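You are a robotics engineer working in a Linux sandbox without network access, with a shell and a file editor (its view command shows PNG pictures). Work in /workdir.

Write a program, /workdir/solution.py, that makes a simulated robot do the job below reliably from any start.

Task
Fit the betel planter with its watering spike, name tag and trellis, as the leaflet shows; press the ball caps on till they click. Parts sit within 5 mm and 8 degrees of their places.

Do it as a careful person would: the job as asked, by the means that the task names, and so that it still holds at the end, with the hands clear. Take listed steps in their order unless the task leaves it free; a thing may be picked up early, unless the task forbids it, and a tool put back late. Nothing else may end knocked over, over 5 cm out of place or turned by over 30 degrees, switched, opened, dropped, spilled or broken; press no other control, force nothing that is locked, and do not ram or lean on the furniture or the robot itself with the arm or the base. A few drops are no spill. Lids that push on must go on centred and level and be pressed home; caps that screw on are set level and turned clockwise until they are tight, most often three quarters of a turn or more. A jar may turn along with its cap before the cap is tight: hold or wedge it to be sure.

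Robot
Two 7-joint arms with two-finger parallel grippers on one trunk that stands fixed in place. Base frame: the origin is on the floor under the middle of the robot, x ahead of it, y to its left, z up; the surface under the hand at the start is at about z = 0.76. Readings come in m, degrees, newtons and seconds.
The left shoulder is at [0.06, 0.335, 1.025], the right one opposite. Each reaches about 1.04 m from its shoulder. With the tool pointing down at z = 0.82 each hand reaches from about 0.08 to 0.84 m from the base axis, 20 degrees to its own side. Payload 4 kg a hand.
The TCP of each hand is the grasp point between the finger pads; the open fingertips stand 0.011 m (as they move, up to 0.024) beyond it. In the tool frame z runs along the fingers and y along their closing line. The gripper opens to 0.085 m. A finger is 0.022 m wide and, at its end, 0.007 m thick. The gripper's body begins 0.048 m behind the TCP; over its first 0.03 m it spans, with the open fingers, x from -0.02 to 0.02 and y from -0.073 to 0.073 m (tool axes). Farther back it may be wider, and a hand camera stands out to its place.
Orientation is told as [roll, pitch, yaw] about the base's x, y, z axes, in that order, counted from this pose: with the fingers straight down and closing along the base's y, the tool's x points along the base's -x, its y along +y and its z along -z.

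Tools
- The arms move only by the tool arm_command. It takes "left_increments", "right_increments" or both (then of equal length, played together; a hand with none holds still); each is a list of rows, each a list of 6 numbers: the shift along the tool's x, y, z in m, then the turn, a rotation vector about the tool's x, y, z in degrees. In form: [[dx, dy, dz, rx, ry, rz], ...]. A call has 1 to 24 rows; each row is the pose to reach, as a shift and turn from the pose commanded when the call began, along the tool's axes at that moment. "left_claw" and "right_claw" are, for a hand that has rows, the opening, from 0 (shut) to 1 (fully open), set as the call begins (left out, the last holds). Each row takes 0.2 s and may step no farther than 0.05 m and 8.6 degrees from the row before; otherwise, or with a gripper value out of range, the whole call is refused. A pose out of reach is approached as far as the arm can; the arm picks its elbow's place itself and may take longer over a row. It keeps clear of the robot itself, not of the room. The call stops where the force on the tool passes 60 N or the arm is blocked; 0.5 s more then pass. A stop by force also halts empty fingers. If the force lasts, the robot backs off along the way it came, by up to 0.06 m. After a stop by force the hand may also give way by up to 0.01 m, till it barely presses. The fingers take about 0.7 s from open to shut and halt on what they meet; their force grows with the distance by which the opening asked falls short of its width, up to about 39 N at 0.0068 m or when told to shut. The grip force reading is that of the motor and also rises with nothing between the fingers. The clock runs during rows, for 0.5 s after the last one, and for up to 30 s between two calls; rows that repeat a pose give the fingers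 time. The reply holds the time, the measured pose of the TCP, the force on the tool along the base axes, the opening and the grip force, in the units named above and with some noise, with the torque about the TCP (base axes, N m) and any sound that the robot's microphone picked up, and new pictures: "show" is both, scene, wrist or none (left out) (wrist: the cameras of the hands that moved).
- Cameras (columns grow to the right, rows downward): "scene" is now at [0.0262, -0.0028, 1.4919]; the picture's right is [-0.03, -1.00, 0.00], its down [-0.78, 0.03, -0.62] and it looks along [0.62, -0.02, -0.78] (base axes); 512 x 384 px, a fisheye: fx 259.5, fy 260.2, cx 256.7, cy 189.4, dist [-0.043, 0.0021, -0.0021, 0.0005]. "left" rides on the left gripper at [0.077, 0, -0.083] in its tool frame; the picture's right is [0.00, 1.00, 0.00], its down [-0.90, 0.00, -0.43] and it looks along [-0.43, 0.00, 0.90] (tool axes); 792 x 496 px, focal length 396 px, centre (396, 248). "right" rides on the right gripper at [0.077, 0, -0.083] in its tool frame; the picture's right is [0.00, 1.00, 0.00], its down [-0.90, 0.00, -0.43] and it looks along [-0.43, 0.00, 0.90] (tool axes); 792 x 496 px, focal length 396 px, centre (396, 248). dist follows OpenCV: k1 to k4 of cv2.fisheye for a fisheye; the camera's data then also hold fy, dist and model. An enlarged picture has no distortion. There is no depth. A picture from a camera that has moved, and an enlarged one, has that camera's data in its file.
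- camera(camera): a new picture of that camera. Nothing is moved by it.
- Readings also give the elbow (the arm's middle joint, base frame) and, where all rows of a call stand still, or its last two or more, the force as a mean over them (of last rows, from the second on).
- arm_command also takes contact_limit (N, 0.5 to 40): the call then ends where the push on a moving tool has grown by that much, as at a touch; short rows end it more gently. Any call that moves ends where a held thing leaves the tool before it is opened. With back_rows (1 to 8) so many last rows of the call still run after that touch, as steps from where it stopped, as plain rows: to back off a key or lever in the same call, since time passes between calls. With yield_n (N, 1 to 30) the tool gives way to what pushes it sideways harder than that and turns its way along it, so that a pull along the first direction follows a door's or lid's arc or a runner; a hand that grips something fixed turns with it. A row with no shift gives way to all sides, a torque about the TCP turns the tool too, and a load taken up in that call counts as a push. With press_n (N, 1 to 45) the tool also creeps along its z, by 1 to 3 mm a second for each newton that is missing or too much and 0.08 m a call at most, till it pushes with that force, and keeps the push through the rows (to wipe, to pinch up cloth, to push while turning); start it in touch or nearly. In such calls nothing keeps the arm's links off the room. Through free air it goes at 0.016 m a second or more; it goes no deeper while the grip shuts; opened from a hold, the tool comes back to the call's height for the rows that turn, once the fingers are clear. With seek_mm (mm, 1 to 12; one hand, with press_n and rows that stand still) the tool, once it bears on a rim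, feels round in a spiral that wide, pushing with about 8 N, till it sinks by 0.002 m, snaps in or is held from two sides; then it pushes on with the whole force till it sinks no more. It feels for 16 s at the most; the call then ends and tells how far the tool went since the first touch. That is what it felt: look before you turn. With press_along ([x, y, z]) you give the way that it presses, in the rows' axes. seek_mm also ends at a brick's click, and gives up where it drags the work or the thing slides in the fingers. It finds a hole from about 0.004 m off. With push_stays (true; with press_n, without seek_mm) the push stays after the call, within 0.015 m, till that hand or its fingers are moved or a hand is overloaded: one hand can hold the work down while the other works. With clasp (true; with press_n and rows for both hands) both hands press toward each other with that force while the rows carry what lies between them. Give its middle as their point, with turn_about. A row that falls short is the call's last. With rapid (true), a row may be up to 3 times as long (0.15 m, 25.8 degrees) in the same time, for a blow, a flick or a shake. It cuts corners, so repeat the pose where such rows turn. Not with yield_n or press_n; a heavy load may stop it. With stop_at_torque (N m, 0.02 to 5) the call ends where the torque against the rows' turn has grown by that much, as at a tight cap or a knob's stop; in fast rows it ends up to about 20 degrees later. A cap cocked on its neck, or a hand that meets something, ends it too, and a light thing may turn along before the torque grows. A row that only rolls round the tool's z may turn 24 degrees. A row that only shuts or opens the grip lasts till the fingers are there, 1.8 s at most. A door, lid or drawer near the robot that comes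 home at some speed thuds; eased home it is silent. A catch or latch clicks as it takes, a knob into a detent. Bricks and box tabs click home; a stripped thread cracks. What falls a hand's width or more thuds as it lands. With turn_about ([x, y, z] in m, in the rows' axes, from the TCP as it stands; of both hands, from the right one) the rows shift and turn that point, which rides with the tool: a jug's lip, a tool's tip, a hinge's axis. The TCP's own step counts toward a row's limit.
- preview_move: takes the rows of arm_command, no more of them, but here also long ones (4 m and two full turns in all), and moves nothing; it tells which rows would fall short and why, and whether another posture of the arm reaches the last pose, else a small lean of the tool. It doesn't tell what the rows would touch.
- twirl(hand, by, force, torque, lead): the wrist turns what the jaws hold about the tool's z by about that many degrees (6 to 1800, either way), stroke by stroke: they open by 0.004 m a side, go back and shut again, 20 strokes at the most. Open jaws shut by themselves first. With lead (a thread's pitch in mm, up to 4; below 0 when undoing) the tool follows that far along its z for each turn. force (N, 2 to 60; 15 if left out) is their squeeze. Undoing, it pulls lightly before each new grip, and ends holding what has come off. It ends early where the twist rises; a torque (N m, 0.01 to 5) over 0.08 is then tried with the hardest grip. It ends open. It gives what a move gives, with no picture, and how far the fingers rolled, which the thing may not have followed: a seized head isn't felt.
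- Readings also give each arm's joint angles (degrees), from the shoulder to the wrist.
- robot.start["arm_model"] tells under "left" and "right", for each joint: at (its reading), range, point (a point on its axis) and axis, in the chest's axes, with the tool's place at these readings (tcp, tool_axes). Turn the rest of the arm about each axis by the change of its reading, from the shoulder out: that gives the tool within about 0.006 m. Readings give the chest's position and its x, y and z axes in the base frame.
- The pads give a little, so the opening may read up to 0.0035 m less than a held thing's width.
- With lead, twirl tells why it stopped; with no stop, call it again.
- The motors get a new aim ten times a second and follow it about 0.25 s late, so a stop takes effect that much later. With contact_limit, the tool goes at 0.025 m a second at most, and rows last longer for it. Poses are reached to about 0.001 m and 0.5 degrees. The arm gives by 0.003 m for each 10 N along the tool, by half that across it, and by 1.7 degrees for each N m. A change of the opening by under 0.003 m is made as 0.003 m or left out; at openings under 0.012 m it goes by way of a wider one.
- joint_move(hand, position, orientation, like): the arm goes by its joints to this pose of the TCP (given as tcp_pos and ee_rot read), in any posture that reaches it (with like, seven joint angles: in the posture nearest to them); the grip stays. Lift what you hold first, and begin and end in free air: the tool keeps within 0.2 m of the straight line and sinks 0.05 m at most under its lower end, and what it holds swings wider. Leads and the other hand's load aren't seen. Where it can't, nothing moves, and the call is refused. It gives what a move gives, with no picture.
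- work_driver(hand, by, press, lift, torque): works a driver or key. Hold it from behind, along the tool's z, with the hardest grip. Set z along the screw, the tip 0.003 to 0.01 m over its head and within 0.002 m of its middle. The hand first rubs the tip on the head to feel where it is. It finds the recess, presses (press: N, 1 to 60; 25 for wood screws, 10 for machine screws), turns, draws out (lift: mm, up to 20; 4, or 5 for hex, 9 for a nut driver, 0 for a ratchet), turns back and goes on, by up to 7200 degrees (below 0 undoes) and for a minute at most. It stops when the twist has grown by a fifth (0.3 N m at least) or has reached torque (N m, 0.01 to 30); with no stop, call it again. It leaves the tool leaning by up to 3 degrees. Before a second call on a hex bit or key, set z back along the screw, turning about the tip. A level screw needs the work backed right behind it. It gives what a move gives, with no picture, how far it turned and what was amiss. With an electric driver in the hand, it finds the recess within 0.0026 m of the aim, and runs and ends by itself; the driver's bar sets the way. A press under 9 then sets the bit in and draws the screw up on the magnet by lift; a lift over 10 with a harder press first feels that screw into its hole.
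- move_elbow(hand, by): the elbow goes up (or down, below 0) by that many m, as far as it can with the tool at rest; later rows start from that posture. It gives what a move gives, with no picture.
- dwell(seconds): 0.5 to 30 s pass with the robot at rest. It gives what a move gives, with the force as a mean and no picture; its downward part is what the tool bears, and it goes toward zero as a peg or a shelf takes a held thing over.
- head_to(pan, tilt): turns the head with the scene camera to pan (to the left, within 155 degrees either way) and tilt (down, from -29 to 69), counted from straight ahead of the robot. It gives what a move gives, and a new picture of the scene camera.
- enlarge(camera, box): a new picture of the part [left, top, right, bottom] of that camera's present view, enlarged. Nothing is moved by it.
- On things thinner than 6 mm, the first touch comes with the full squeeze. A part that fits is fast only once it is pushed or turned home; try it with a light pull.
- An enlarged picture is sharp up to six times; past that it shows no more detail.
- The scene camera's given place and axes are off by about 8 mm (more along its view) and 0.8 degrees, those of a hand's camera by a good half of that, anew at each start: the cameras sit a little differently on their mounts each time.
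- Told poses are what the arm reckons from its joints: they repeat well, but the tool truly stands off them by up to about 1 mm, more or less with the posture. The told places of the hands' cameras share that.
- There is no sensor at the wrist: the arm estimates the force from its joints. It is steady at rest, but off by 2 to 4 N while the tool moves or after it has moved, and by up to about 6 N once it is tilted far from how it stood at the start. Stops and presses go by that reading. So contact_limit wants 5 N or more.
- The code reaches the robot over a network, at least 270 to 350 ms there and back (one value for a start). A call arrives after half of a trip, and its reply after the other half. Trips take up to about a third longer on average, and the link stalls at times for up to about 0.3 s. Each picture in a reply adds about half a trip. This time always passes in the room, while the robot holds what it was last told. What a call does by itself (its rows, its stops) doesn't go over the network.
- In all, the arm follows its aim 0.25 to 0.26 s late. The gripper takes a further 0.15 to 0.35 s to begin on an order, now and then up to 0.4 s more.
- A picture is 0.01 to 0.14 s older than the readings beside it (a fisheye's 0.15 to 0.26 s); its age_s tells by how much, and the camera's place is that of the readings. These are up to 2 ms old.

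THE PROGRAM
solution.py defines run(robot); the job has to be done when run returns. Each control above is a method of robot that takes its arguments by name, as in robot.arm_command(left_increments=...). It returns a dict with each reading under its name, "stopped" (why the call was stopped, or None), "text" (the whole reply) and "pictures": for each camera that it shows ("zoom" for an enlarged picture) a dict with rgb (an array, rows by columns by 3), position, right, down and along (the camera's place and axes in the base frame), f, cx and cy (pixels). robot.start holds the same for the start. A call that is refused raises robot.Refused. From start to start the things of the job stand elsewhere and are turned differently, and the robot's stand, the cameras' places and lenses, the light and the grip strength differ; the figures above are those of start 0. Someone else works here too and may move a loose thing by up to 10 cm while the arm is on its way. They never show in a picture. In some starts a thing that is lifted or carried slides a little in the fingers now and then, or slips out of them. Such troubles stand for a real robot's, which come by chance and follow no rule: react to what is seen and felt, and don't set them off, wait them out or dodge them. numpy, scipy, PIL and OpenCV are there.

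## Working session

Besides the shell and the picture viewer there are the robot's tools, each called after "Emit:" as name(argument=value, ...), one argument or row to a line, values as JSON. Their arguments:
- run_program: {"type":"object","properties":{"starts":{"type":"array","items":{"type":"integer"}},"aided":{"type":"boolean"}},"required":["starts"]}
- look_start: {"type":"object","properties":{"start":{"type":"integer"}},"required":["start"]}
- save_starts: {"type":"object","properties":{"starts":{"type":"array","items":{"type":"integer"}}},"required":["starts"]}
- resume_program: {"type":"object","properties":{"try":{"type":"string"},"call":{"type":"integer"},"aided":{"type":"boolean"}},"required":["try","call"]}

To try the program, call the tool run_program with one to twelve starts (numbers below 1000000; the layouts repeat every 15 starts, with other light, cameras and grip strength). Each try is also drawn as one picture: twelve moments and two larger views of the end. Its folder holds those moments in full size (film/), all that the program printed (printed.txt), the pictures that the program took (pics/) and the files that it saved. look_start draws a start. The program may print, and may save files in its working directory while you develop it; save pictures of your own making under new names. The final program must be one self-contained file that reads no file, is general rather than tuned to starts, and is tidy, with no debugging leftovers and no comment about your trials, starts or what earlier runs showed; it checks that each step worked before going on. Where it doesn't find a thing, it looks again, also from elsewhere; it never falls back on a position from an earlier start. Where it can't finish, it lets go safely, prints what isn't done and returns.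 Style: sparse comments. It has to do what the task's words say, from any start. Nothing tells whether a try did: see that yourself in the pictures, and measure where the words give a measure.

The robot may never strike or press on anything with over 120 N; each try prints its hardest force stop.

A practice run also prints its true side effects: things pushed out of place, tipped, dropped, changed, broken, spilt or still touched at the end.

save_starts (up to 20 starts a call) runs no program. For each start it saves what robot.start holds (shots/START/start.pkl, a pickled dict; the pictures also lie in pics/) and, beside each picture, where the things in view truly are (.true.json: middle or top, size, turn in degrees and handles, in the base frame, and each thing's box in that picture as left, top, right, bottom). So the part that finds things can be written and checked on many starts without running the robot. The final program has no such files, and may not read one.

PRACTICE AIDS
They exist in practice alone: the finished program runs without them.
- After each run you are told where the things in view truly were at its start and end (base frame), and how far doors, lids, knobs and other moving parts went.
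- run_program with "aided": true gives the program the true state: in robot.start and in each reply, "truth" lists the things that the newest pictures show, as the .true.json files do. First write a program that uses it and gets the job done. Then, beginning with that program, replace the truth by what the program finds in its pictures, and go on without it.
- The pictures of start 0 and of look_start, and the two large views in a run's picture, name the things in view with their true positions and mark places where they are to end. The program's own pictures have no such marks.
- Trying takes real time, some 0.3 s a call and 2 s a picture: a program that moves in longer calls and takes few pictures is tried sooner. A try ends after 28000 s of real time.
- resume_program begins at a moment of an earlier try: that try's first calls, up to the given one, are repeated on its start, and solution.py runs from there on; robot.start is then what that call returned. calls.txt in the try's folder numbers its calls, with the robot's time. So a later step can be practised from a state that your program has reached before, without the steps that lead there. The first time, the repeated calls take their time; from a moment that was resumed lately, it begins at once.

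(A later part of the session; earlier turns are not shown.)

```bash
cd /workdir && ls && wc -l src/*.py && cat src/a_*.py src/b_*.py
```

```text
dev
pics
runs
shots
solution.py
src
src_ctx5
start0
   90 src/a_geometry.py
  234 src/b_shapes.py
  306 src/c_vision.py
  260 src/d_arm.py
  721 src/e_job.py
   57 src/z_dev.py
 1668 total
"""Fits the betel planter with its spike, tag and trellis, guided by the two hand cameras."""
import collections
import contextlib
import functools
import itertools

import cv2
import numpy as np
from scipy.optimize import least_squares
from scipy.sparse.csgraph import dijkstra
from scipy.spatial.transform import Rotation

MM = 0.001
DEG = np.pi / 180
EX, EY, UP = np.eye(3)
FINGERS_DOWN = np.diag([-1.0, 1.0, -1.0])


class Failed(Exception):
    """A step that did not work out."""


class Lost(Failed):
    """A part that is nowhere to be seen or cannot be got at."""


class NoWay(Failed):
    """A place that the arm cannot get to."""


# ---------------------------------------------------------------- geometry

def norm(v):
    return np.sqrt(np.einsum('...i,...i', v, v))


def cross(a, b):
    return a[..., [1, 2, 0]] * b[..., [2, 0, 1]] - a[..., [2, 0, 1]] * b[..., [1, 2, 0]]


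def unit(v):
    v = np.asarray(v, float)
    return v / np.maximum(norm(v), 1e-12)[..., None]


def turn(vector):
    return Rotation.from_rotvec(vector).as_matrix()


def rotvec(R):
    return Rotation.from_matrix(R).as_rotvec()


def frame(p=(0, 0, 0), R=np.eye(3)):
    T = np.eye(4)
    T[:3, :3], T[:3, 3] = R, p
    return T


def spin(degrees, axis=UP):
    return frame(R=turn(axis * degrees * DEG))


def offset(x=0.0, y=0.0, z=0.0):
    return frame(np.array([x, y, z]) * MM)


def inv(T):
    return frame(-T[:3, :3].T @ T[:3, 3], T[:3, :3].T)


def apply(T, P):
    return np.asarray(P, float) @ T[:3, :3].T + T[:3, 3]


def shifted(T, d):
    T = np.array(T)
    T[..., :3, 3] += d
    return T


def angle(A, B):
    return norm(rotvec(A[:3, :3].T @ B[:3, :3])) / DEG


def hand_pose(p, heading, tilt):
    """Fingers down, then swung up by tilt toward heading; above zero tilt the camera is on top."""
    return frame(p) @ spin(heading + 180) @ spin(tilt, EY) @ frame(R=FINGERS_DOWN)


# ---------------------------------------------------------------- the things

GREEN, BAMBOO, YELLOW, CLAY, WOOD, HOLE, OTHER = range(7)


class Shape:
    """Upright frusta, each (colour, z0, z1, size at z0, size at z1, x, y) in mm.

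    A size is a radius or the half sides of a rectangle. An opening is a thin piece of colour HOLE.
    """

    def __init__(self, *pieces):
        pieces = [p + (0, 0)[len(p) - 5:] for p in pieces]
        self.colour = np.array([p[0] for p in pieces])
        self.round = np.array([np.isscalar(p[3]) for p in pieces])
        self.z = np.array([p[1:3] for p in pieces]) * MM
        self.size = np.array([[np.broadcast_to(s, 2) for s in p[3:5]] for p in pieces]) * MM
        self.xy = np.array([p[5:] for p in pieces]) * MM
        self.slope = (self.size[:, 1] - self.size[:, 0]) / np.diff(self.z)
        self.corners, self.faces = (np.array(a) for a in zip(*map(self._polytope, range(len(pieces)))))
        points = self.corners.reshape(-1, 3)
        self.centre = (points.min(0) + points.max(0)) / 2
        self.radius = norm(points - self.centre).max()

    def _polytope(self, i):
        a = np.arange(24) * 15 * DEG if self.round[i] else np.repeat(np.arange(4), 6) * 90 * DEG
        out = np.c_[np.cos(a), np.sin(a)]
        rim = out if self.round[i] else out + out[:, ::-1] * [-1, 1]
        corners = np.vstack([np.c_[self.xy[i] + rim * s, np.full(24, z)] for s, z in zip(self.size[i], self.z[i])])
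        slope = out ** 2 @ self.slope[i]
        sides = np.c_[out, -slope, out @ self.xy[i] + out ** 2 @ self.size[i, 0] - slope * self.z[i, 0]]
        faces = np.vstack([sides, [0, 0, -1, -self.z[i, 0]], [0, 0, 1, self.z[i, 1]]])
        return corners, faces / norm(faces[:, :3])[:, None]

    def height(self, R):
        """Of its centre over the ground that it lies on, turned by R."""
        return -((self.corners - self.centre) @ R[2]).min()

    def distance(self, P):
        z = P[:, 2, None]
        size = self.size[:, 0] + self.slope * (np.clip(z, *self.z.T) - self.z[:, 0])[..., None]
        d = np.abs(P[:, None, :2] - self.xy)
        d = np.array([np.where(self.round, norm(d), d[..., 0]) - size[..., 0],
                      np.where(self.round, -1.0, d[..., 1] - size[..., 1]),
                      np.maximum(self.z[:, 0] - z, z - self.z[:, 1])])
        return (np.sqrt((np.maximum(d, 0) ** 2).sum(0)) + np.minimum(d.max(0), 0)).min(1)

    def cast(self, eye, rays, shrink):
        """Distance along each ray to the first piece, and its colour."""
        room = (self.faces[..., 3] - self.faces[..., :3] @ eye).astype('f4')[..., None] - shrink.astype('f4')
        rate = self.faces[..., :3].astype('f4') @ rays.T.astype('f4') + np.float32(1e-12)
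        t = room / rate
        enter, leave = (t * (rate < 0)).max(1), np.where(rate > 0, t, np.inf).min(1)
        enter[enter >= leave] = np.inf
        return enter.min(0), self.colour[enter.argmin(0)]

    @functools.cache
    def samples(self, step):
        """Points and tangents on the rims and corners, and the (piece, height) of points for round pieces' limbs."""
        def shares(length, least, most):
            n = int(np.clip(length / step, least, most))
            return (np.arange(n) + 0.5) / n

        points, tangents, limbs = [], [], []
        for i, corners in enumerate(self.corners):
            if self.round[i]:
                limbs += [(i, s * np.ptp(self.z[i])) for s in shares(np.ptp(self.z[i]), 1, 24)]
                for r, z in zip(self.size[i, :, 0], self.z[i]):
                    a = 2 * np.pi * shares(2 * np.pi * r, 8, 48)
                    points.append(np.c_[self.xy[i] + r * np.c_[np.cos(a), np.sin(a)], np.full(len(a), z)])
                    tangents.append(np.c_[-np.sin(a), np.cos(a), 0 * a])
            else:
                low, high = corners[::6].reshape(2, 4, 3)
                for a, b in zip([*low, *high, *low], [*np.roll(low, 1, 0), *np.roll(high, 1, 0), *high]):
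                    points.append(a + np.outer(shares(norm(b - a), 1, 24), b - a))
                    tangents.append(np.tile(unit(b - a), (len(points[-1]), 1)))
        return np.vstack(points), np.vstack(tangents), np.array(limbs).reshape(-1, 2)

    def edges(self, eye, step):
        points, tangents, limbs = self.samples(step)
        i, height = np.tile(limbs[:, 0].astype(int), 2), np.tile(limbs[:, 1], 2)
        r, slope, to_eye = self.size[i, 0, 0], self.slope[i, 0], eye[:2] - self.xy[i]
        ratio = (r + slope * (eye[2] - self.z[i, 0])) / np.maximum(norm(to_eye), 1e-9)
        a = np.arctan2(to_eye[:, 1], to_eye[:, 0]) + np.arccos(ratio.clip(-1, 1)) * np.repeat([1, -1], len(limbs))
        out, seen = np.c_[np.cos(a), np.sin(a)], np.abs(ratio) < 1
        return (np.vstack([points, np.c_[self.xy[i] + out * (r + slope * height)[:, None], self.z[i, 0] + height][seen]]),
                np.vstack([tangents, unit(np.c_[out * slope[:, None], np.ones(len(i))])[seen]]))


def rod(colour, z0, z1, size, x=0, y=0):
    return colour, z0, z1, size, size, x, y


def hole(z, size, x=0, y=0):
    return rod(HOLE, z - 0.05, z + 0.05, size, x, y)


def pin(z0, z1, x=0):
    return rod(GREEN, z0, z1 - 2, 4.5, x), (GREEN, z1 - 2, z1, 4.5, 3.5, x, 0)


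PARTS = {'rung': 2, 'long cane': 2, 'short cane': 2, 'tag': 1, 'spike': 1, 'cap': 2}
SOCKET, SLOT, PEGS, TAG_HOLDER = (-36, -30), (34, -34), (-75, 75), (60, 65)
STAND_PEGS = (-85, 60), (0, 60), (-85, -30), (0, -30)
SHAPES = {
    'planter': Shape(
        (CLAY, 0, 74, (96, 51), (103, 57)), rod(OTHER, 74, 75, (98, 52)),
        *(rod(CLAY, 74, 82, (105, 4), 0, y) for y in (-56, 56)), *(rod(CLAY, 74, 82, (3.5, 52), x) for x in (-101.5, 101.5)),
        *(piece for x in PEGS for piece in (rod(GREEN, 75, 90, 9, x), *pin(90, 115, x))),
        rod(GREEN, 75, 80, 12.6, *SOCKET), hole(80, 8.6, *SOCKET),
        rod(GREEN, 75, 80.5, (9.5, 5.5), *SLOT), hole(80.5, (6.5, 2.5), *SLOT)),
    'plant': Shape(
        rod(OTHER, 75, 100, 4, 2, 22), rod(OTHER, 100, 152, (30, 12), -10, 14), rod(OTHER, 104, 168, (9, 7), 29, 13),
        (OTHER, 152, 168, (26, 10.5), (20, 9), -4, 16), rod(OTHER, 168, 176, (22, 7.5), 7, 17),
        rod(OTHER, 176, 183, (16, 6), 4, 18.5), rod(OTHER, 183, 188, (6, 3), -1, 19)),
    'rack': Shape(
        rod(OTHER, 0, 8, (150, 110)), *(rod(WOOD, 8, 18, (4, 55), x, -40) for x in (-50, 50)),
        rod(WOOD, 8, 45, 14.7, -60, 65), hole(45, 8.7, -60, 65), rod(WOOD, 8, 38, (12.5, 8.3), *TAG_HOLDER)),
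    'stand': Shape(rod(OTHER, 0, 8, (150, 110)), *(rod(OTHER, 8, 30, 4.5, *xy) for xy in STAND_PEGS)),
    'leaflet': Shape(rod(OTHER, 0, 320, (30, 230), 25)),
    'clutter': Shape(rod(OTHER, 0, 230, (150, 800), 150)),
    'unknown': Shape(rod(OTHER, 0, 210, (400, 800), 400)),
    'spike': Shape((CLAY, 0, 11.5, 3.8, 7.8), rod(CLAY, 11.5, 32, 7.8), (CLAY, 32, 44, 7.8, 18), rod(CLAY, 44, 68, 18),
                   hole(68, 14.8)),
    'tag': Shape((YELLOW, 0, 8, (1.5, 1.8), (6, 1.8)), rod(YELLOW, 8, 52, (6, 1.8)), rod(YELLOW, 52, 78, (22.8, 1.8))),
    'long cane': Shape(rod(BAMBOO, 0, 110, 8.5), *pin(110, 143)),
    'short cane': Shape(rod(BAMBOO, 0, 70, 8.5), *pin(70, 89)),
    'rung': Shape(rod(BAMBOO, 0, 8, (95, 11)), *(hole(z, 5.4, x) for z in (0, 8) for x in PEGS)),
    'cap': Shape(rod(GREEN, 0, 12, 8.5), (GREEN, 12, 16, 8.5, 11.3), rod(GREEN, 16, 25.5, 11.3),
                 (GREEN, 25.5, 31, 11.3, 4.5), hole(0, 5.2)),
}

# Per kind: its main colour, and the ways it can rest as (roll, tilt, the yaws to try).
LOOKS = {
    'planter': (CLAY, [(0, 0, range(0, 360, 8))]),
    'rack': (WOOD, [(0, 0, range(0, 360, 6))]),
    'spike': (CLAY, [(0, 0, [0]), (0, 73, range(0, 360, 20)), (0, 180, [0])]),
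    'tag': (YELLOW, [(0, 0, range(0, 180, 12)), (90, 0, range(0, 360, 15)), (0, 68, range(0, 360, 15)),
                     (0, 90, range(0, 360, 15)), (0, 180, range(0, 180, 15))]),
    'long cane': (BAMBOO, [(0, 0, [0]), (0, 90, range(0, 360, 8))]),
    'short cane': (BAMBOO, [(0, 0, [0]), (0, 90, range(0, 360, 12))]),
    'rung': (BAMBOO, [(0, 0, range(0, 180, 6)), (90, 0, range(0, 180, 6))]),
    'cap': (GREEN, [(0, 0, [0]), (0, 96, range(0, 360, 30)), (0, 80, []), (0, 141, range(0, 360, 45)), (0, 180, [0])]),
}


@functools.cache
def resting_axes(roll, tilt, yaw):
    return Rotation.from_euler('xyz', [roll, tilt, yaw], degrees=True).as_matrix()


def turns(kind):
    """The turns about its own upright axis that leave a part as it is."""
    return np.array([spin(a) for a in range(0, 360, 15 if SHAPES[kind].round.all() else 180)])


class Thing:
    def __init__(self, kind, pose):
        self.kind, self.shape, self.pose, self.sure, self.close_ups = kind, SHAPES[kind], pose, True, []

    @property
    def centre(self):
        return apply(self.pose, self.shape.centre)

    @property
    def surface(self):
        return apply(self.pose, self.shape.edges(EX, 8 * MM)[0])

    def turn_by(self, vector, pivot):
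        self.pose = frame(pivot, turn(vector)) @ frame(-pivot) @ self.pose

    def settled(self):
        """Copies of it in each of the resting attitudes that it is near."""
        pose, copies = self.pose, []
        if self.shape.round.all():
            pose = pose @ spin(np.arctan2(-pose[2, 1], -pose[2, 0]) / DEG)
        for roll, tilt in {(roll * sign, tilt) for roll, tilt, _ in LOOKS[self.kind][1] for sign in (1, -1)}:
            up = pose[:3, :3] @ resting_axes(roll, tilt, 0)[2]
            if up[2] > np.cos(25 * DEG):
                copies.append(Thing(self.kind, self.pose))
                copies[-1].turn_by(cross(up, UP), self.centre)
        return copies


def cast(things, eye, rays, shrink):
    depth, colour = np.full(len(rays), np.inf), np.full(len(rays), OTHER)
    for thing in things:
        to = thing.centre - eye
        near = np.flatnonzero(to @ to - np.maximum(rays @ to, 0) ** 2 < thing.shape.radius ** 2)
        if len(near):
            R = thing.pose[:3, :3]
            t, c = thing.shape.cast((eye - thing.pose[:3, 3]) @ R, rays[near] @ R, shrink[near])
            first = t < depth[near]
            depth[near[first]], colour[near[first]] = t[first], c[first]
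    return depth, colour


def clearance(P, radius, things, table):
    """The free room round each ball; beyond 4 cm it is not told exactly."""
    room = P[..., 2] - table
    for thing in things:
        near = norm(P - thing.centre) - radius < thing.shape.radius + 0.04
        if near.any():
            room[near] = np.minimum(room[near], thing.shape.distance(apply(inv(thing.pose), P[near])))
    return room - radius


def finger_reach(gap):
    """How far the fingertips stand beyond the TCP."""
    return (np.sqrt(57.5 ** 2 - (gap / MM / 2 - 5.7) ** 2) - 33) * MM


def finger_balls(gap):
    """Both fingers and their linkage as balls (x, y, z, radius) in the tool frame."""
    y, z, swing = gap / MM / 2, finger_reach(gap) / MM, 0.68 - 0.8 * gap / 0.085
    heel, knuckle = np.array([y + 25.5, z - 51]), np.array([30.6 + 31.7 * np.cos(swing), 31.7 * np.sin(swing) - 83.5])
    pivot, root = np.array([y + 7.5, z - 44.5]), np.array([13.2, -77.5])
    balls = [(x, y + 3.5, z - back, 3.5) for x in (-8, -2.7, 2.7, 8) for back in (3, 9, 15, 21, 27, 33)]
    balls += [(x, y + out, z - back, r) for x in (-6, 6)
              for out, back, r in ((8, 15.5, 5), (8, 22, 5), (10, 33, 7), (17, 43, 8))]
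    balls += [(x, *(heel + (knuckle - heel) * s), 9) for x in (-6, 6) for s in (0, 0.33, 0.67, 1)]
    balls += [(x, *(pivot + (root - pivot) * s), 7) for x in (-12, 0, 12) for s in (0, 0.3, 0.6)]
    balls = np.array(balls) * MM
    return np.vstack([balls, balls * [1, -1, 1, 1]])


def hand_balls(*gaps):
    """The fingers at these openings, the palm, the wrist, and the camera with its housing."""
    body = ([(0, y, -85, 24) for y in (-35, 35)] + [(0, 0, -100, 38), (0, 0, -125, 42)]
            + [(0, 0, -z, 50) for z in (165, 210, 255)] + [(-42, 0, -z, 28) for z in (92, 122)]
            + [(80, y, -85, 29) for y in (-8, 8)] + [(50, 0, -105, 22)] + [(56, y, -140, 35) for y in (-24, 24)])
    return np.vstack([*map(finger_balls, gaps), np.array(body) * MM])
```

```bash
cd /workdir && cat src/c_*.py
```

```text
# ---------------------------------------------------------------- vision

# Per colour: hue, its tolerance, and the saturations between which it becomes certain.
COLOURS = np.array([(133, 24, 0.15, 0.3), (39.5, 5.5, 0.18, 0.33), (47.5, 5.5, 0.2, 0.35),
                    (14, 6, 0.22, 0.42), (31, 5, 0.18, 0.33)], 'f4')


def likeness(hsv, colour):
    hue, width, pale, sure = np.moveaxis(COLOURS[colour], -1, 0)
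    off = np.square((hsv[..., 0] - hue) / width)
    return ((hsv[..., 1] - pale) / (sure - pale)).clip(0, 1) * (hsv[..., 2] / 12 - 1).clip(0, 1) / (1 + off * off * off)


def told_pose(picture):
    axes = np.stack([picture['right'], picture['down'], picture['along']], 1)
    return frame(picture['position'], Rotation.from_matrix(axes).as_matrix())


class Camera:
    """A hand camera: its told place on the hand, its error on the mount and its colour cast."""

    def __init__(self, picture, hand):
        self.on_hand, self.mount, self.white = inv(hand) @ told_pose(picture), np.eye(4), np.ones(3, 'f4')
        self.lens = {key: picture[key] for key in ('rgb', 'f', 'cx', 'cy')}


class View:
    """A hand camera's picture, or without one, what it would see from that pose of the hand."""

    def __init__(self, camera, hand, gap, picture=None):
        lens = picture or camera.lens
        self.camera, self.hand, self.rgb, self.f = camera, hand, np.asarray(lens['rgb']), lens['f']
        self.middle, self.size = np.array([lens['cx'], lens['cy']]) - 0.5, np.array(self.rgb.shape[1::-1])
        balls = finger_balls(gap)
        self.fingers, self.held = np.c_[apply(hand, balls[:, :3]), balls[:, 3]], []

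    @property
    def pose(self):
        return self.hand @ self.camera.on_hand @ self.camera.mount

    @property
    def eye(self):
        return self.pose[:3, 3]

    def image(self):
        image = self.rgb.astype('f4') / self.camera.white
        # In bright light the warm colours lose their red first.
        burnt = (self.rgb[..., 0] > 249) & (image[..., 2] < 0.75 * image[..., 1])
        image[..., 0] = np.maximum(image[..., 0], 1.15 * image[..., 1] * burnt)
        return cv2.GaussianBlur(image, (0, 0), 0.7)

    def project(self, P):
        pose = self.pose
        c = (P - pose[:3, 3]) @ pose[:3, :3]
        return self.middle + self.f * c[..., :2] / np.maximum(c[..., 2:], MM)

    def rays(self, pixels):
        pose = self.pose
        return (pixels - self.middle) / self.f @ pose[:3, :2].T + pose[:3, 2]

    def hit(self, pixels, z):
        """Where the pixels' rays meet the level z."""
        rays, eye = self.rays(pixels), self.eye
        return eye + rays * ((z - eye[2]) / np.minimum(rays[..., 2], -1e-3))[..., None]

    def shows(self, P):
        eye, pixels = self.eye, self.project(P)
        to = self.fingers[:, :3] - eye
        along = unit(P - eye) @ to.T
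        hidden = (along ** 2 > norm(to) ** 2 - self.fingers[:, 3] ** 2) & (along < norm(P - eye)[:, None])
        return ((pixels > 3) & (pixels < self.size - 4)).all(1) & ~hidden.any(1)

    def paint(self, thing, scale):
        """The thing's pieces as (colour, polygon), farthest first."""
        shape = thing.shape
        order = np.argsort(-np.abs(shape.z.mean(1) - apply(inv(thing.pose), self.eye)[2]))
        corners = (self.project(apply(thing.pose, shape.corners)).clip(-2000, 3000) + 0.5) * scale - 0.5
        return [(int(shape.colour[i]), cv2.convexHull(corners[i].round().astype('i4'))[:, 0])
                for i in order if shape.colour[i] != HOLE]

    def outline(self, thing, others, only=None):
        """The thing's visible edges: points, directions across them, and the colours behind and ahead."""
        eye = self.eye
        pixel = norm(thing.centre - eye) / self.f
        P, tangent = thing.shape.edges(apply(inv(thing.pose), eye), round(3 * pixel / MM + 0.5) * MM)
        P = apply(thing.pose, P)
        across = cross(tangent @ thing.pose[:3, :3].T, unit(P - eye))
        keep = self.shows(P) & (norm(across) > 0.15)
        P, across = P[keep], unit(across[keep])
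        beside = across * max(1.2 * pixel, 0.5 * MM)
        world = [thing] + [other for other in others + self.held if other is not thing]
        depth, colours = cast(world, eye, unit(np.vstack([P, P - beside, P + beside]) - eye),
                              np.repeat([0.2 * MM, 0, 0], len(P)))
        colours = colours.reshape(3, -1)[1:].T
        own = np.isin(colours, only or thing.shape.colour) & (colours < HOLE)
        keep = (depth[:len(P)] > norm(P - eye) - 0.5 * MM) & (colours[:, 0] != colours[:, 1]) & own.any(1)
        return P[keep], across[keep], colours[keep]

    def edge_evidence(self, P, across, colours, reach):
        """Offsets across each edge, and at each of them its sharpness and the expected change of colour."""
        pixels = self.project(P)
        step = (self.project(P + across * MM) - pixels) / MM
        offsets = np.maximum(0.5 / norm(step), reach / 20)[:, None] * np.arange(-24, 25)
        at = (pixels[:, None] + offsets[..., None] * step[:, None]).astype('f4')
        strip = cv2.remap(self.image, at, None, cv2.INTER_LINEAR, borderMode=cv2.BORDER_REPLICATE)
        hsv, colours = cv2.cvtColor(strip, cv2.COLOR_RGB2HSV), colours.T[..., None]
        behind, ahead = likeness(hsv, np.minimum(colours, WOOD)) * (colours < HOLE)
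        darker = np.log((hsv[:, :-8, 2] + 3) / (hsv[:, 8:, 2] + 3)) * ((colours[1] == HOLE) * 1.5 - (colours[0] == HOLE) * 1.5)
        own = np.maximum(behind[:, :-8], ahead[:, 8:])
        change = np.max([behind[:, :-8] - behind[:, 8:], ahead[:, 8:] - ahead[:, :-8], own * darker], 0).clip(0, 1)
        slope = norm(strip[:, 5:-3] - strip[:, 3:-5]) * own * (0.15 + change)
        return offsets[:, 4:-4], slope / (slope.max(1, keepdims=True) + 6), change


def fit(thing, views, others, slack, reach=5 * MM, only=None, pivot=None):
    """Moves the thing onto its edges in the views; slack is its freedom in mm and degrees, in the frame pivot if given.

    Returns the share of its outline that the pictures bear out.
    """
    slack, moved = np.repeat([MM, DEG], 3) * slack, np.zeros(6)
    for span in (reach, reach * 0.5, reach * 0.25):
        about = frame(thing.centre) if pivot is None else pivot
        axes, centre, rows, seeing = about[:3, :3], about[:3, 3], [], []
        for view in views:
            P, across, colours = view.outline(thing, others, only)
            if len(P):
                seeing.append(view)
                rows.append((np.c_[across @ axes, cross(P - centre, across) @ axes], norm(P - view.eye) / view.f,
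                             *view.edge_evidence(P, across, colours, span)))
        if sum(len(r[0]) for r in rows) < 10:
            return 0.0
        J, pixel, offsets, evidence, change = (np.concatenate(a) for a in zip(*rows))
        views, step, each, noise = seeing, np.zeros(6), np.arange(len(J)), 0.6 * pixel + 0.3 * MM
        for width in span * np.array([1, 0.7, 0.5, 0.35, 0.25]):
            width = np.maximum(width, noise)
            off = (offsets - (J @ step)[:, None]) / width[:, None]
            best = (evidence * np.exp(-off ** 2 / 2)).argmax(1).clip(1, offsets.shape[1] - 2)
            a, b, c = (evidence[each, best + k] for k in (-1, 0, 1))
            peak = ((a - c) / np.minimum(2 * (a - 2 * b + c), -1e-6)).clip(-1, 1)
            found = offsets[each, best] + peak * (offsets[:, 1] - offsets[:, 0])
            weight = b / (1 + ((found - J @ step) / width) ** 2) ** 2 / noise ** 2
            step = np.linalg.solve(J.T * weight @ J + np.diag(slack ** -2), J.T * weight @ found - moved / slack ** 2)
        moved += step
        thing.turn_by(axes @ step[3:], centre)
        thing.pose = shifted(thing.pose, axes @ step[:3])
    borne_out = np.minimum(2 * change[each, best], 1) * np.exp(-((found - J @ step) / noise) ** 2 / 2)
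    return borne_out.sum() / (len(J) + 10)


def refine(thing, views, others):
    """Fits a loose thing, at rest if that suits the views as well as leaning does; returns the support."""
    lean = 0.1 if thing.kind in ('planter', 'rack') else 8
    for reach in (5 * MM, 3 * MM):
        support = fit(thing, views, others, (3, 3, 2, lean, lean, 5), reach)
    options = [(fit(copy, views, others, (3, 3, 2, 0.02, 0.02, 5), 3 * MM), copy.pose) for copy in thing.settled()]
    support, thing.pose = max([*options, (support - 0.05, thing.pose)], key=lambda option: option[0])
    return support


def guesses(kind, view, others, levels, within):
    """Scored resting poses that match the colours which the other things leave unexplained."""
    shape, (main, rests) = SHAPES[kind], LOOKS[kind]
    scale = min(1.0, max(view.eye[2] - levels[0], 0.05) / view.f / (0.8 * MM + shape.radius / 45))
    hsv = cv2.cvtColor(cv2.resize(view.image, None, fx=scale, fy=scale, interpolation=cv2.INTER_AREA), cv2.COLOR_RGB2HSV)
    like = {colour: likeness(hsv, colour) for colour in set(shape.colour) - {HOLE, OTHER}}
    explained = np.zeros(hsv.shape[:2], 'u1')
    for other in others:
        if main in other.shape.colour:
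            for colour, polygon in view.paint(other, scale):
                if colour == main:
                    cv2.fillConvexPoly(explained, polygon, 1)
    like[main][cv2.dilate(explained, np.ones((3, 3))) > 0] *= 0.4
    _, _, stats, middles = cv2.connectedComponentsWithStats((like[main] > 0.55).astype('u1'))
    pixels, found = (middles + 0.5) / scale - 0.5, []
    least = 300 if kind == 'planter' else 15
    blobs = [b for b in 1 + np.argsort(-stats[1:, 4]) if stats[b, 4] > least and within(view.hit(pixels[b], levels[0]))]
    for blob, level, (roll, tilt, yaws) in itertools.product(blobs[:6], levels, rests):
        z = level + shape.height(resting_axes(roll, tilt, 0))
        spot, scored = view.hit(pixels[blob], z), []
        for R in (resting_axes(roll, tilt, yaw) for yaw in yaws):
            score, shift = match(view.paint(Thing(kind, frame(spot - R @ shape.centre, R)), scale), like, stats[blob])
            scored.append((score, frame(view.hit(pixels[blob] + shift / scale, z) - R @ shape.centre, R)))
        found += [s for i, s in enumerate(scored) if s[0] >= max(0.15, scored[i - 1][0], scored[(i + 1) % len(scored)][0])]
    return found


def match(polygons, like, blob):
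    """Slides painted polygons over a blob; returns the best score and its shift."""
    points = np.vstack([p for _, p in polygons])
    corner, size = points.min(0) - 3, np.ptp(points, axis=0) + 7
    if size.max() > 400:
        return 0.0, np.zeros(2)
    stencil = np.full(size[::-1], OTHER, 'u1')
    for colour, polygon in polygons:
        cv2.fillConvexPoly(stencil, polygon - corner, colour)
    play = np.minimum(np.abs(blob[2:4] - size) // 2 + size // 6 + 2, 60)
    window, score = tuple(int(n) for n in size + 2 * play), 0
    for colour, seen in like.items():
        inside = (stencil == colour).astype('f4')
        seen = cv2.warpAffine(seen, np.c_[np.eye(2), play - corner], window, flags=cv2.INTER_NEAREST)
        score = score + cv2.matchTemplate(seen, 2 * inside - 0.7 * cv2.dilate(inside, np.ones((7, 7))), cv2.TM_CCORR)
    _, best, _, at = cv2.minMaxLoc(score)
    return best / 1.3 / max((stencil != OTHER).sum(), 1), at - play


def can_lie(thing, others, table):
    """False for a thing that floats, or is sunk in the table or in a part."""
    P, parts = thing.surface, [other for other in others if other.kind in PARTS and thing.kind in PARTS]
    return (P[:, 2].min() > table - 8 * MM and clearance(P, 0, others, table).min() < 13 * MM
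            and clearance(P, 0, parts, 0).min() > -3 * MM and clearance(thing.centre[None], 0, parts, 0)[0] > 0)


def find(kind, views, others, table, levels, count, within):
    """Up to count things of this kind that the views show besides the others, the surest first."""
    downward = [view for view in views if view.pose[2, 2] < -0.87] or views
    poses = sorted((g for view in downward for g in guesses(kind, view, others, levels, within)), key=lambda g: -g[0])
    lean, tried, fitted = 0.1 if kind in ('planter', 'rack') else 8, [], []
    for _, pose in poses:
        thing = Thing(kind, pose)
        if len(tried) >= 6 + 6 * count or any(
                norm(thing.centre - t.centre) < 8 * MM and angle(pose, t.pose) < 25 for t in tried):
            continue
        tried.append(Thing(kind, pose))
        support = fit(thing, views, others, (10, 10, 6, lean, lean, 10), reach=9 * MM)
        if support > 0.25:
            support = refine(thing, views, others)
        if support > 0.4 and can_lie(thing, others, table):
            fitted.append((support, thing))
    things = []
    for support, thing in sorted(fitted, key=lambda f: -f[0]):
        if len(things) < count and clearance(thing.centre[None], 0, things, 0)[0] > 4 * MM:
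            things.append(thing)
            thing.sure = support > 0.6
            thing.support = support  #dev
    find.debug = fitted  #dev
    return things


def white_balance(views):
    pixels = np.vstack([view.rgb[::4, ::4].reshape(-1, 3) for view in views]).astype('f4')
    pixels = pixels[(pixels.max(1) < 245) & (pixels.min(1) > 50)]
    return np.median(pixels / pixels[:, 1:2], 0)


def common_marks(views):
    """For each two views, the pixels at which they show the same spots."""
    sift, found, pairs = cv2.SIFT_create(1500, contrastThreshold=0.02), [], []
    for view in views:
        keys, marks = sift.detectAndCompute(cv2.cvtColor(view.rgb, cv2.COLOR_RGB2GRAY), None)
        if len(keys) > 20:
            found.append((view, np.array([k.pt for k in keys]) - 0.25, marks))
    for (a, pixels_a, marks_a), (b, pixels_b, marks_b) in itertools.combinations(found, 2):
        matches = np.array([(m.queryIdx, m.trainIdx) for m, n in cv2.BFMatcher().knnMatch(marks_a, marks_b, k=2)
                            if m.distance < 0.8 * n.distance], int).reshape(-1, 2)
        pairs.append((a, pixels_a[matches[:, 0]], b, pixels_b[matches[:, 1]]))
    return pairs


def calibrate(cameras, pairs, table):
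    """Fits the cameras' mounts and the table's height so that the cloth's pattern agrees in all views."""
    flat = []
    for a, u, b, v in pairs:
        close = np.flatnonzero(norm(a.hit(u, table) - b.hit(v, table)) < 0.03)
        if len(close) >= 15:
            close = close[::1 + len(close) // 80]
            flat.append((a, u[close], b, v[close]))

    def misfit(x):
        for camera, error in zip(cameras, x[1:].reshape(-1, 6)):
            camera.mount = frame(error[:3] * MM, turn(error[3:] * 0.1 * DEG))
        z = table + x[0] * MM
        return np.concatenate([(a.hit(u, z) - b.hit(v, z))[:, :2].ravel() / MM for a, u, b, v in flat] + [x / 20])

    x = np.zeros(1 + 6 * len(cameras))
    for scale in (4, 1, 0.5):
        x = least_squares(misfit, x, loss='cauchy', f_scale=scale, max_nfev=15).x
    log('calibration', x, np.median(np.abs(misfit(x))), len(flat))  #dev
    if np.median(np.abs(misfit(x))) > 2 or len(flat) < 6:
        raise Failed('the cameras do not agree on the table')
    return table + x[0] * MM


def leaflet_pose(pairs, table, behind):
    """The plane through most of the raised marks beyond x = behind; None if there is none."""
    points = []
    for a, u, b, v in pairs:
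        ray_a, ray_b, base = unit(a.rays(u)), unit(b.rays(v)), b.eye - a.eye
        n = cross(ray_a, ray_b)
        P = a.eye + ray_a * ((cross(base, ray_b) * n).sum(1) / (norm(n) ** 2 + 1e-9))[:, None]
        points.append(P[(np.abs(unit(n) @ base) < 2 * MM) & (norm(n) > 0.12) & (P[:, 2] > table + 0.02)
                        & (P[:, 2] < table + 0.3) & (P[:, 0] > behind) & (P[:, 0] < behind + 0.4)])
    P = np.vstack(points)
    best = P[:0], None
    for yaw, tilt in itertools.product(range(-30, 31, 2), range(0, 46, 3)):
        R = resting_axes(0, tilt, yaw)
        close = np.abs((P @ R[:, 0])[:, None] - P[::3] @ R[:, 0]) < 5 * MM
        if close.size and close.sum(0).max() > len(best[0]):
            best = P[close[:, close.sum(0).argmax()]], R
    P, R = best
    if len(P) < 30:
        return None
    middle = R @ np.percentile(P @ R, [3, 97], axis=0).mean(0)
    return frame(middle + R[:, 2] * (table - middle[2]) / R[2, 2], R)
```

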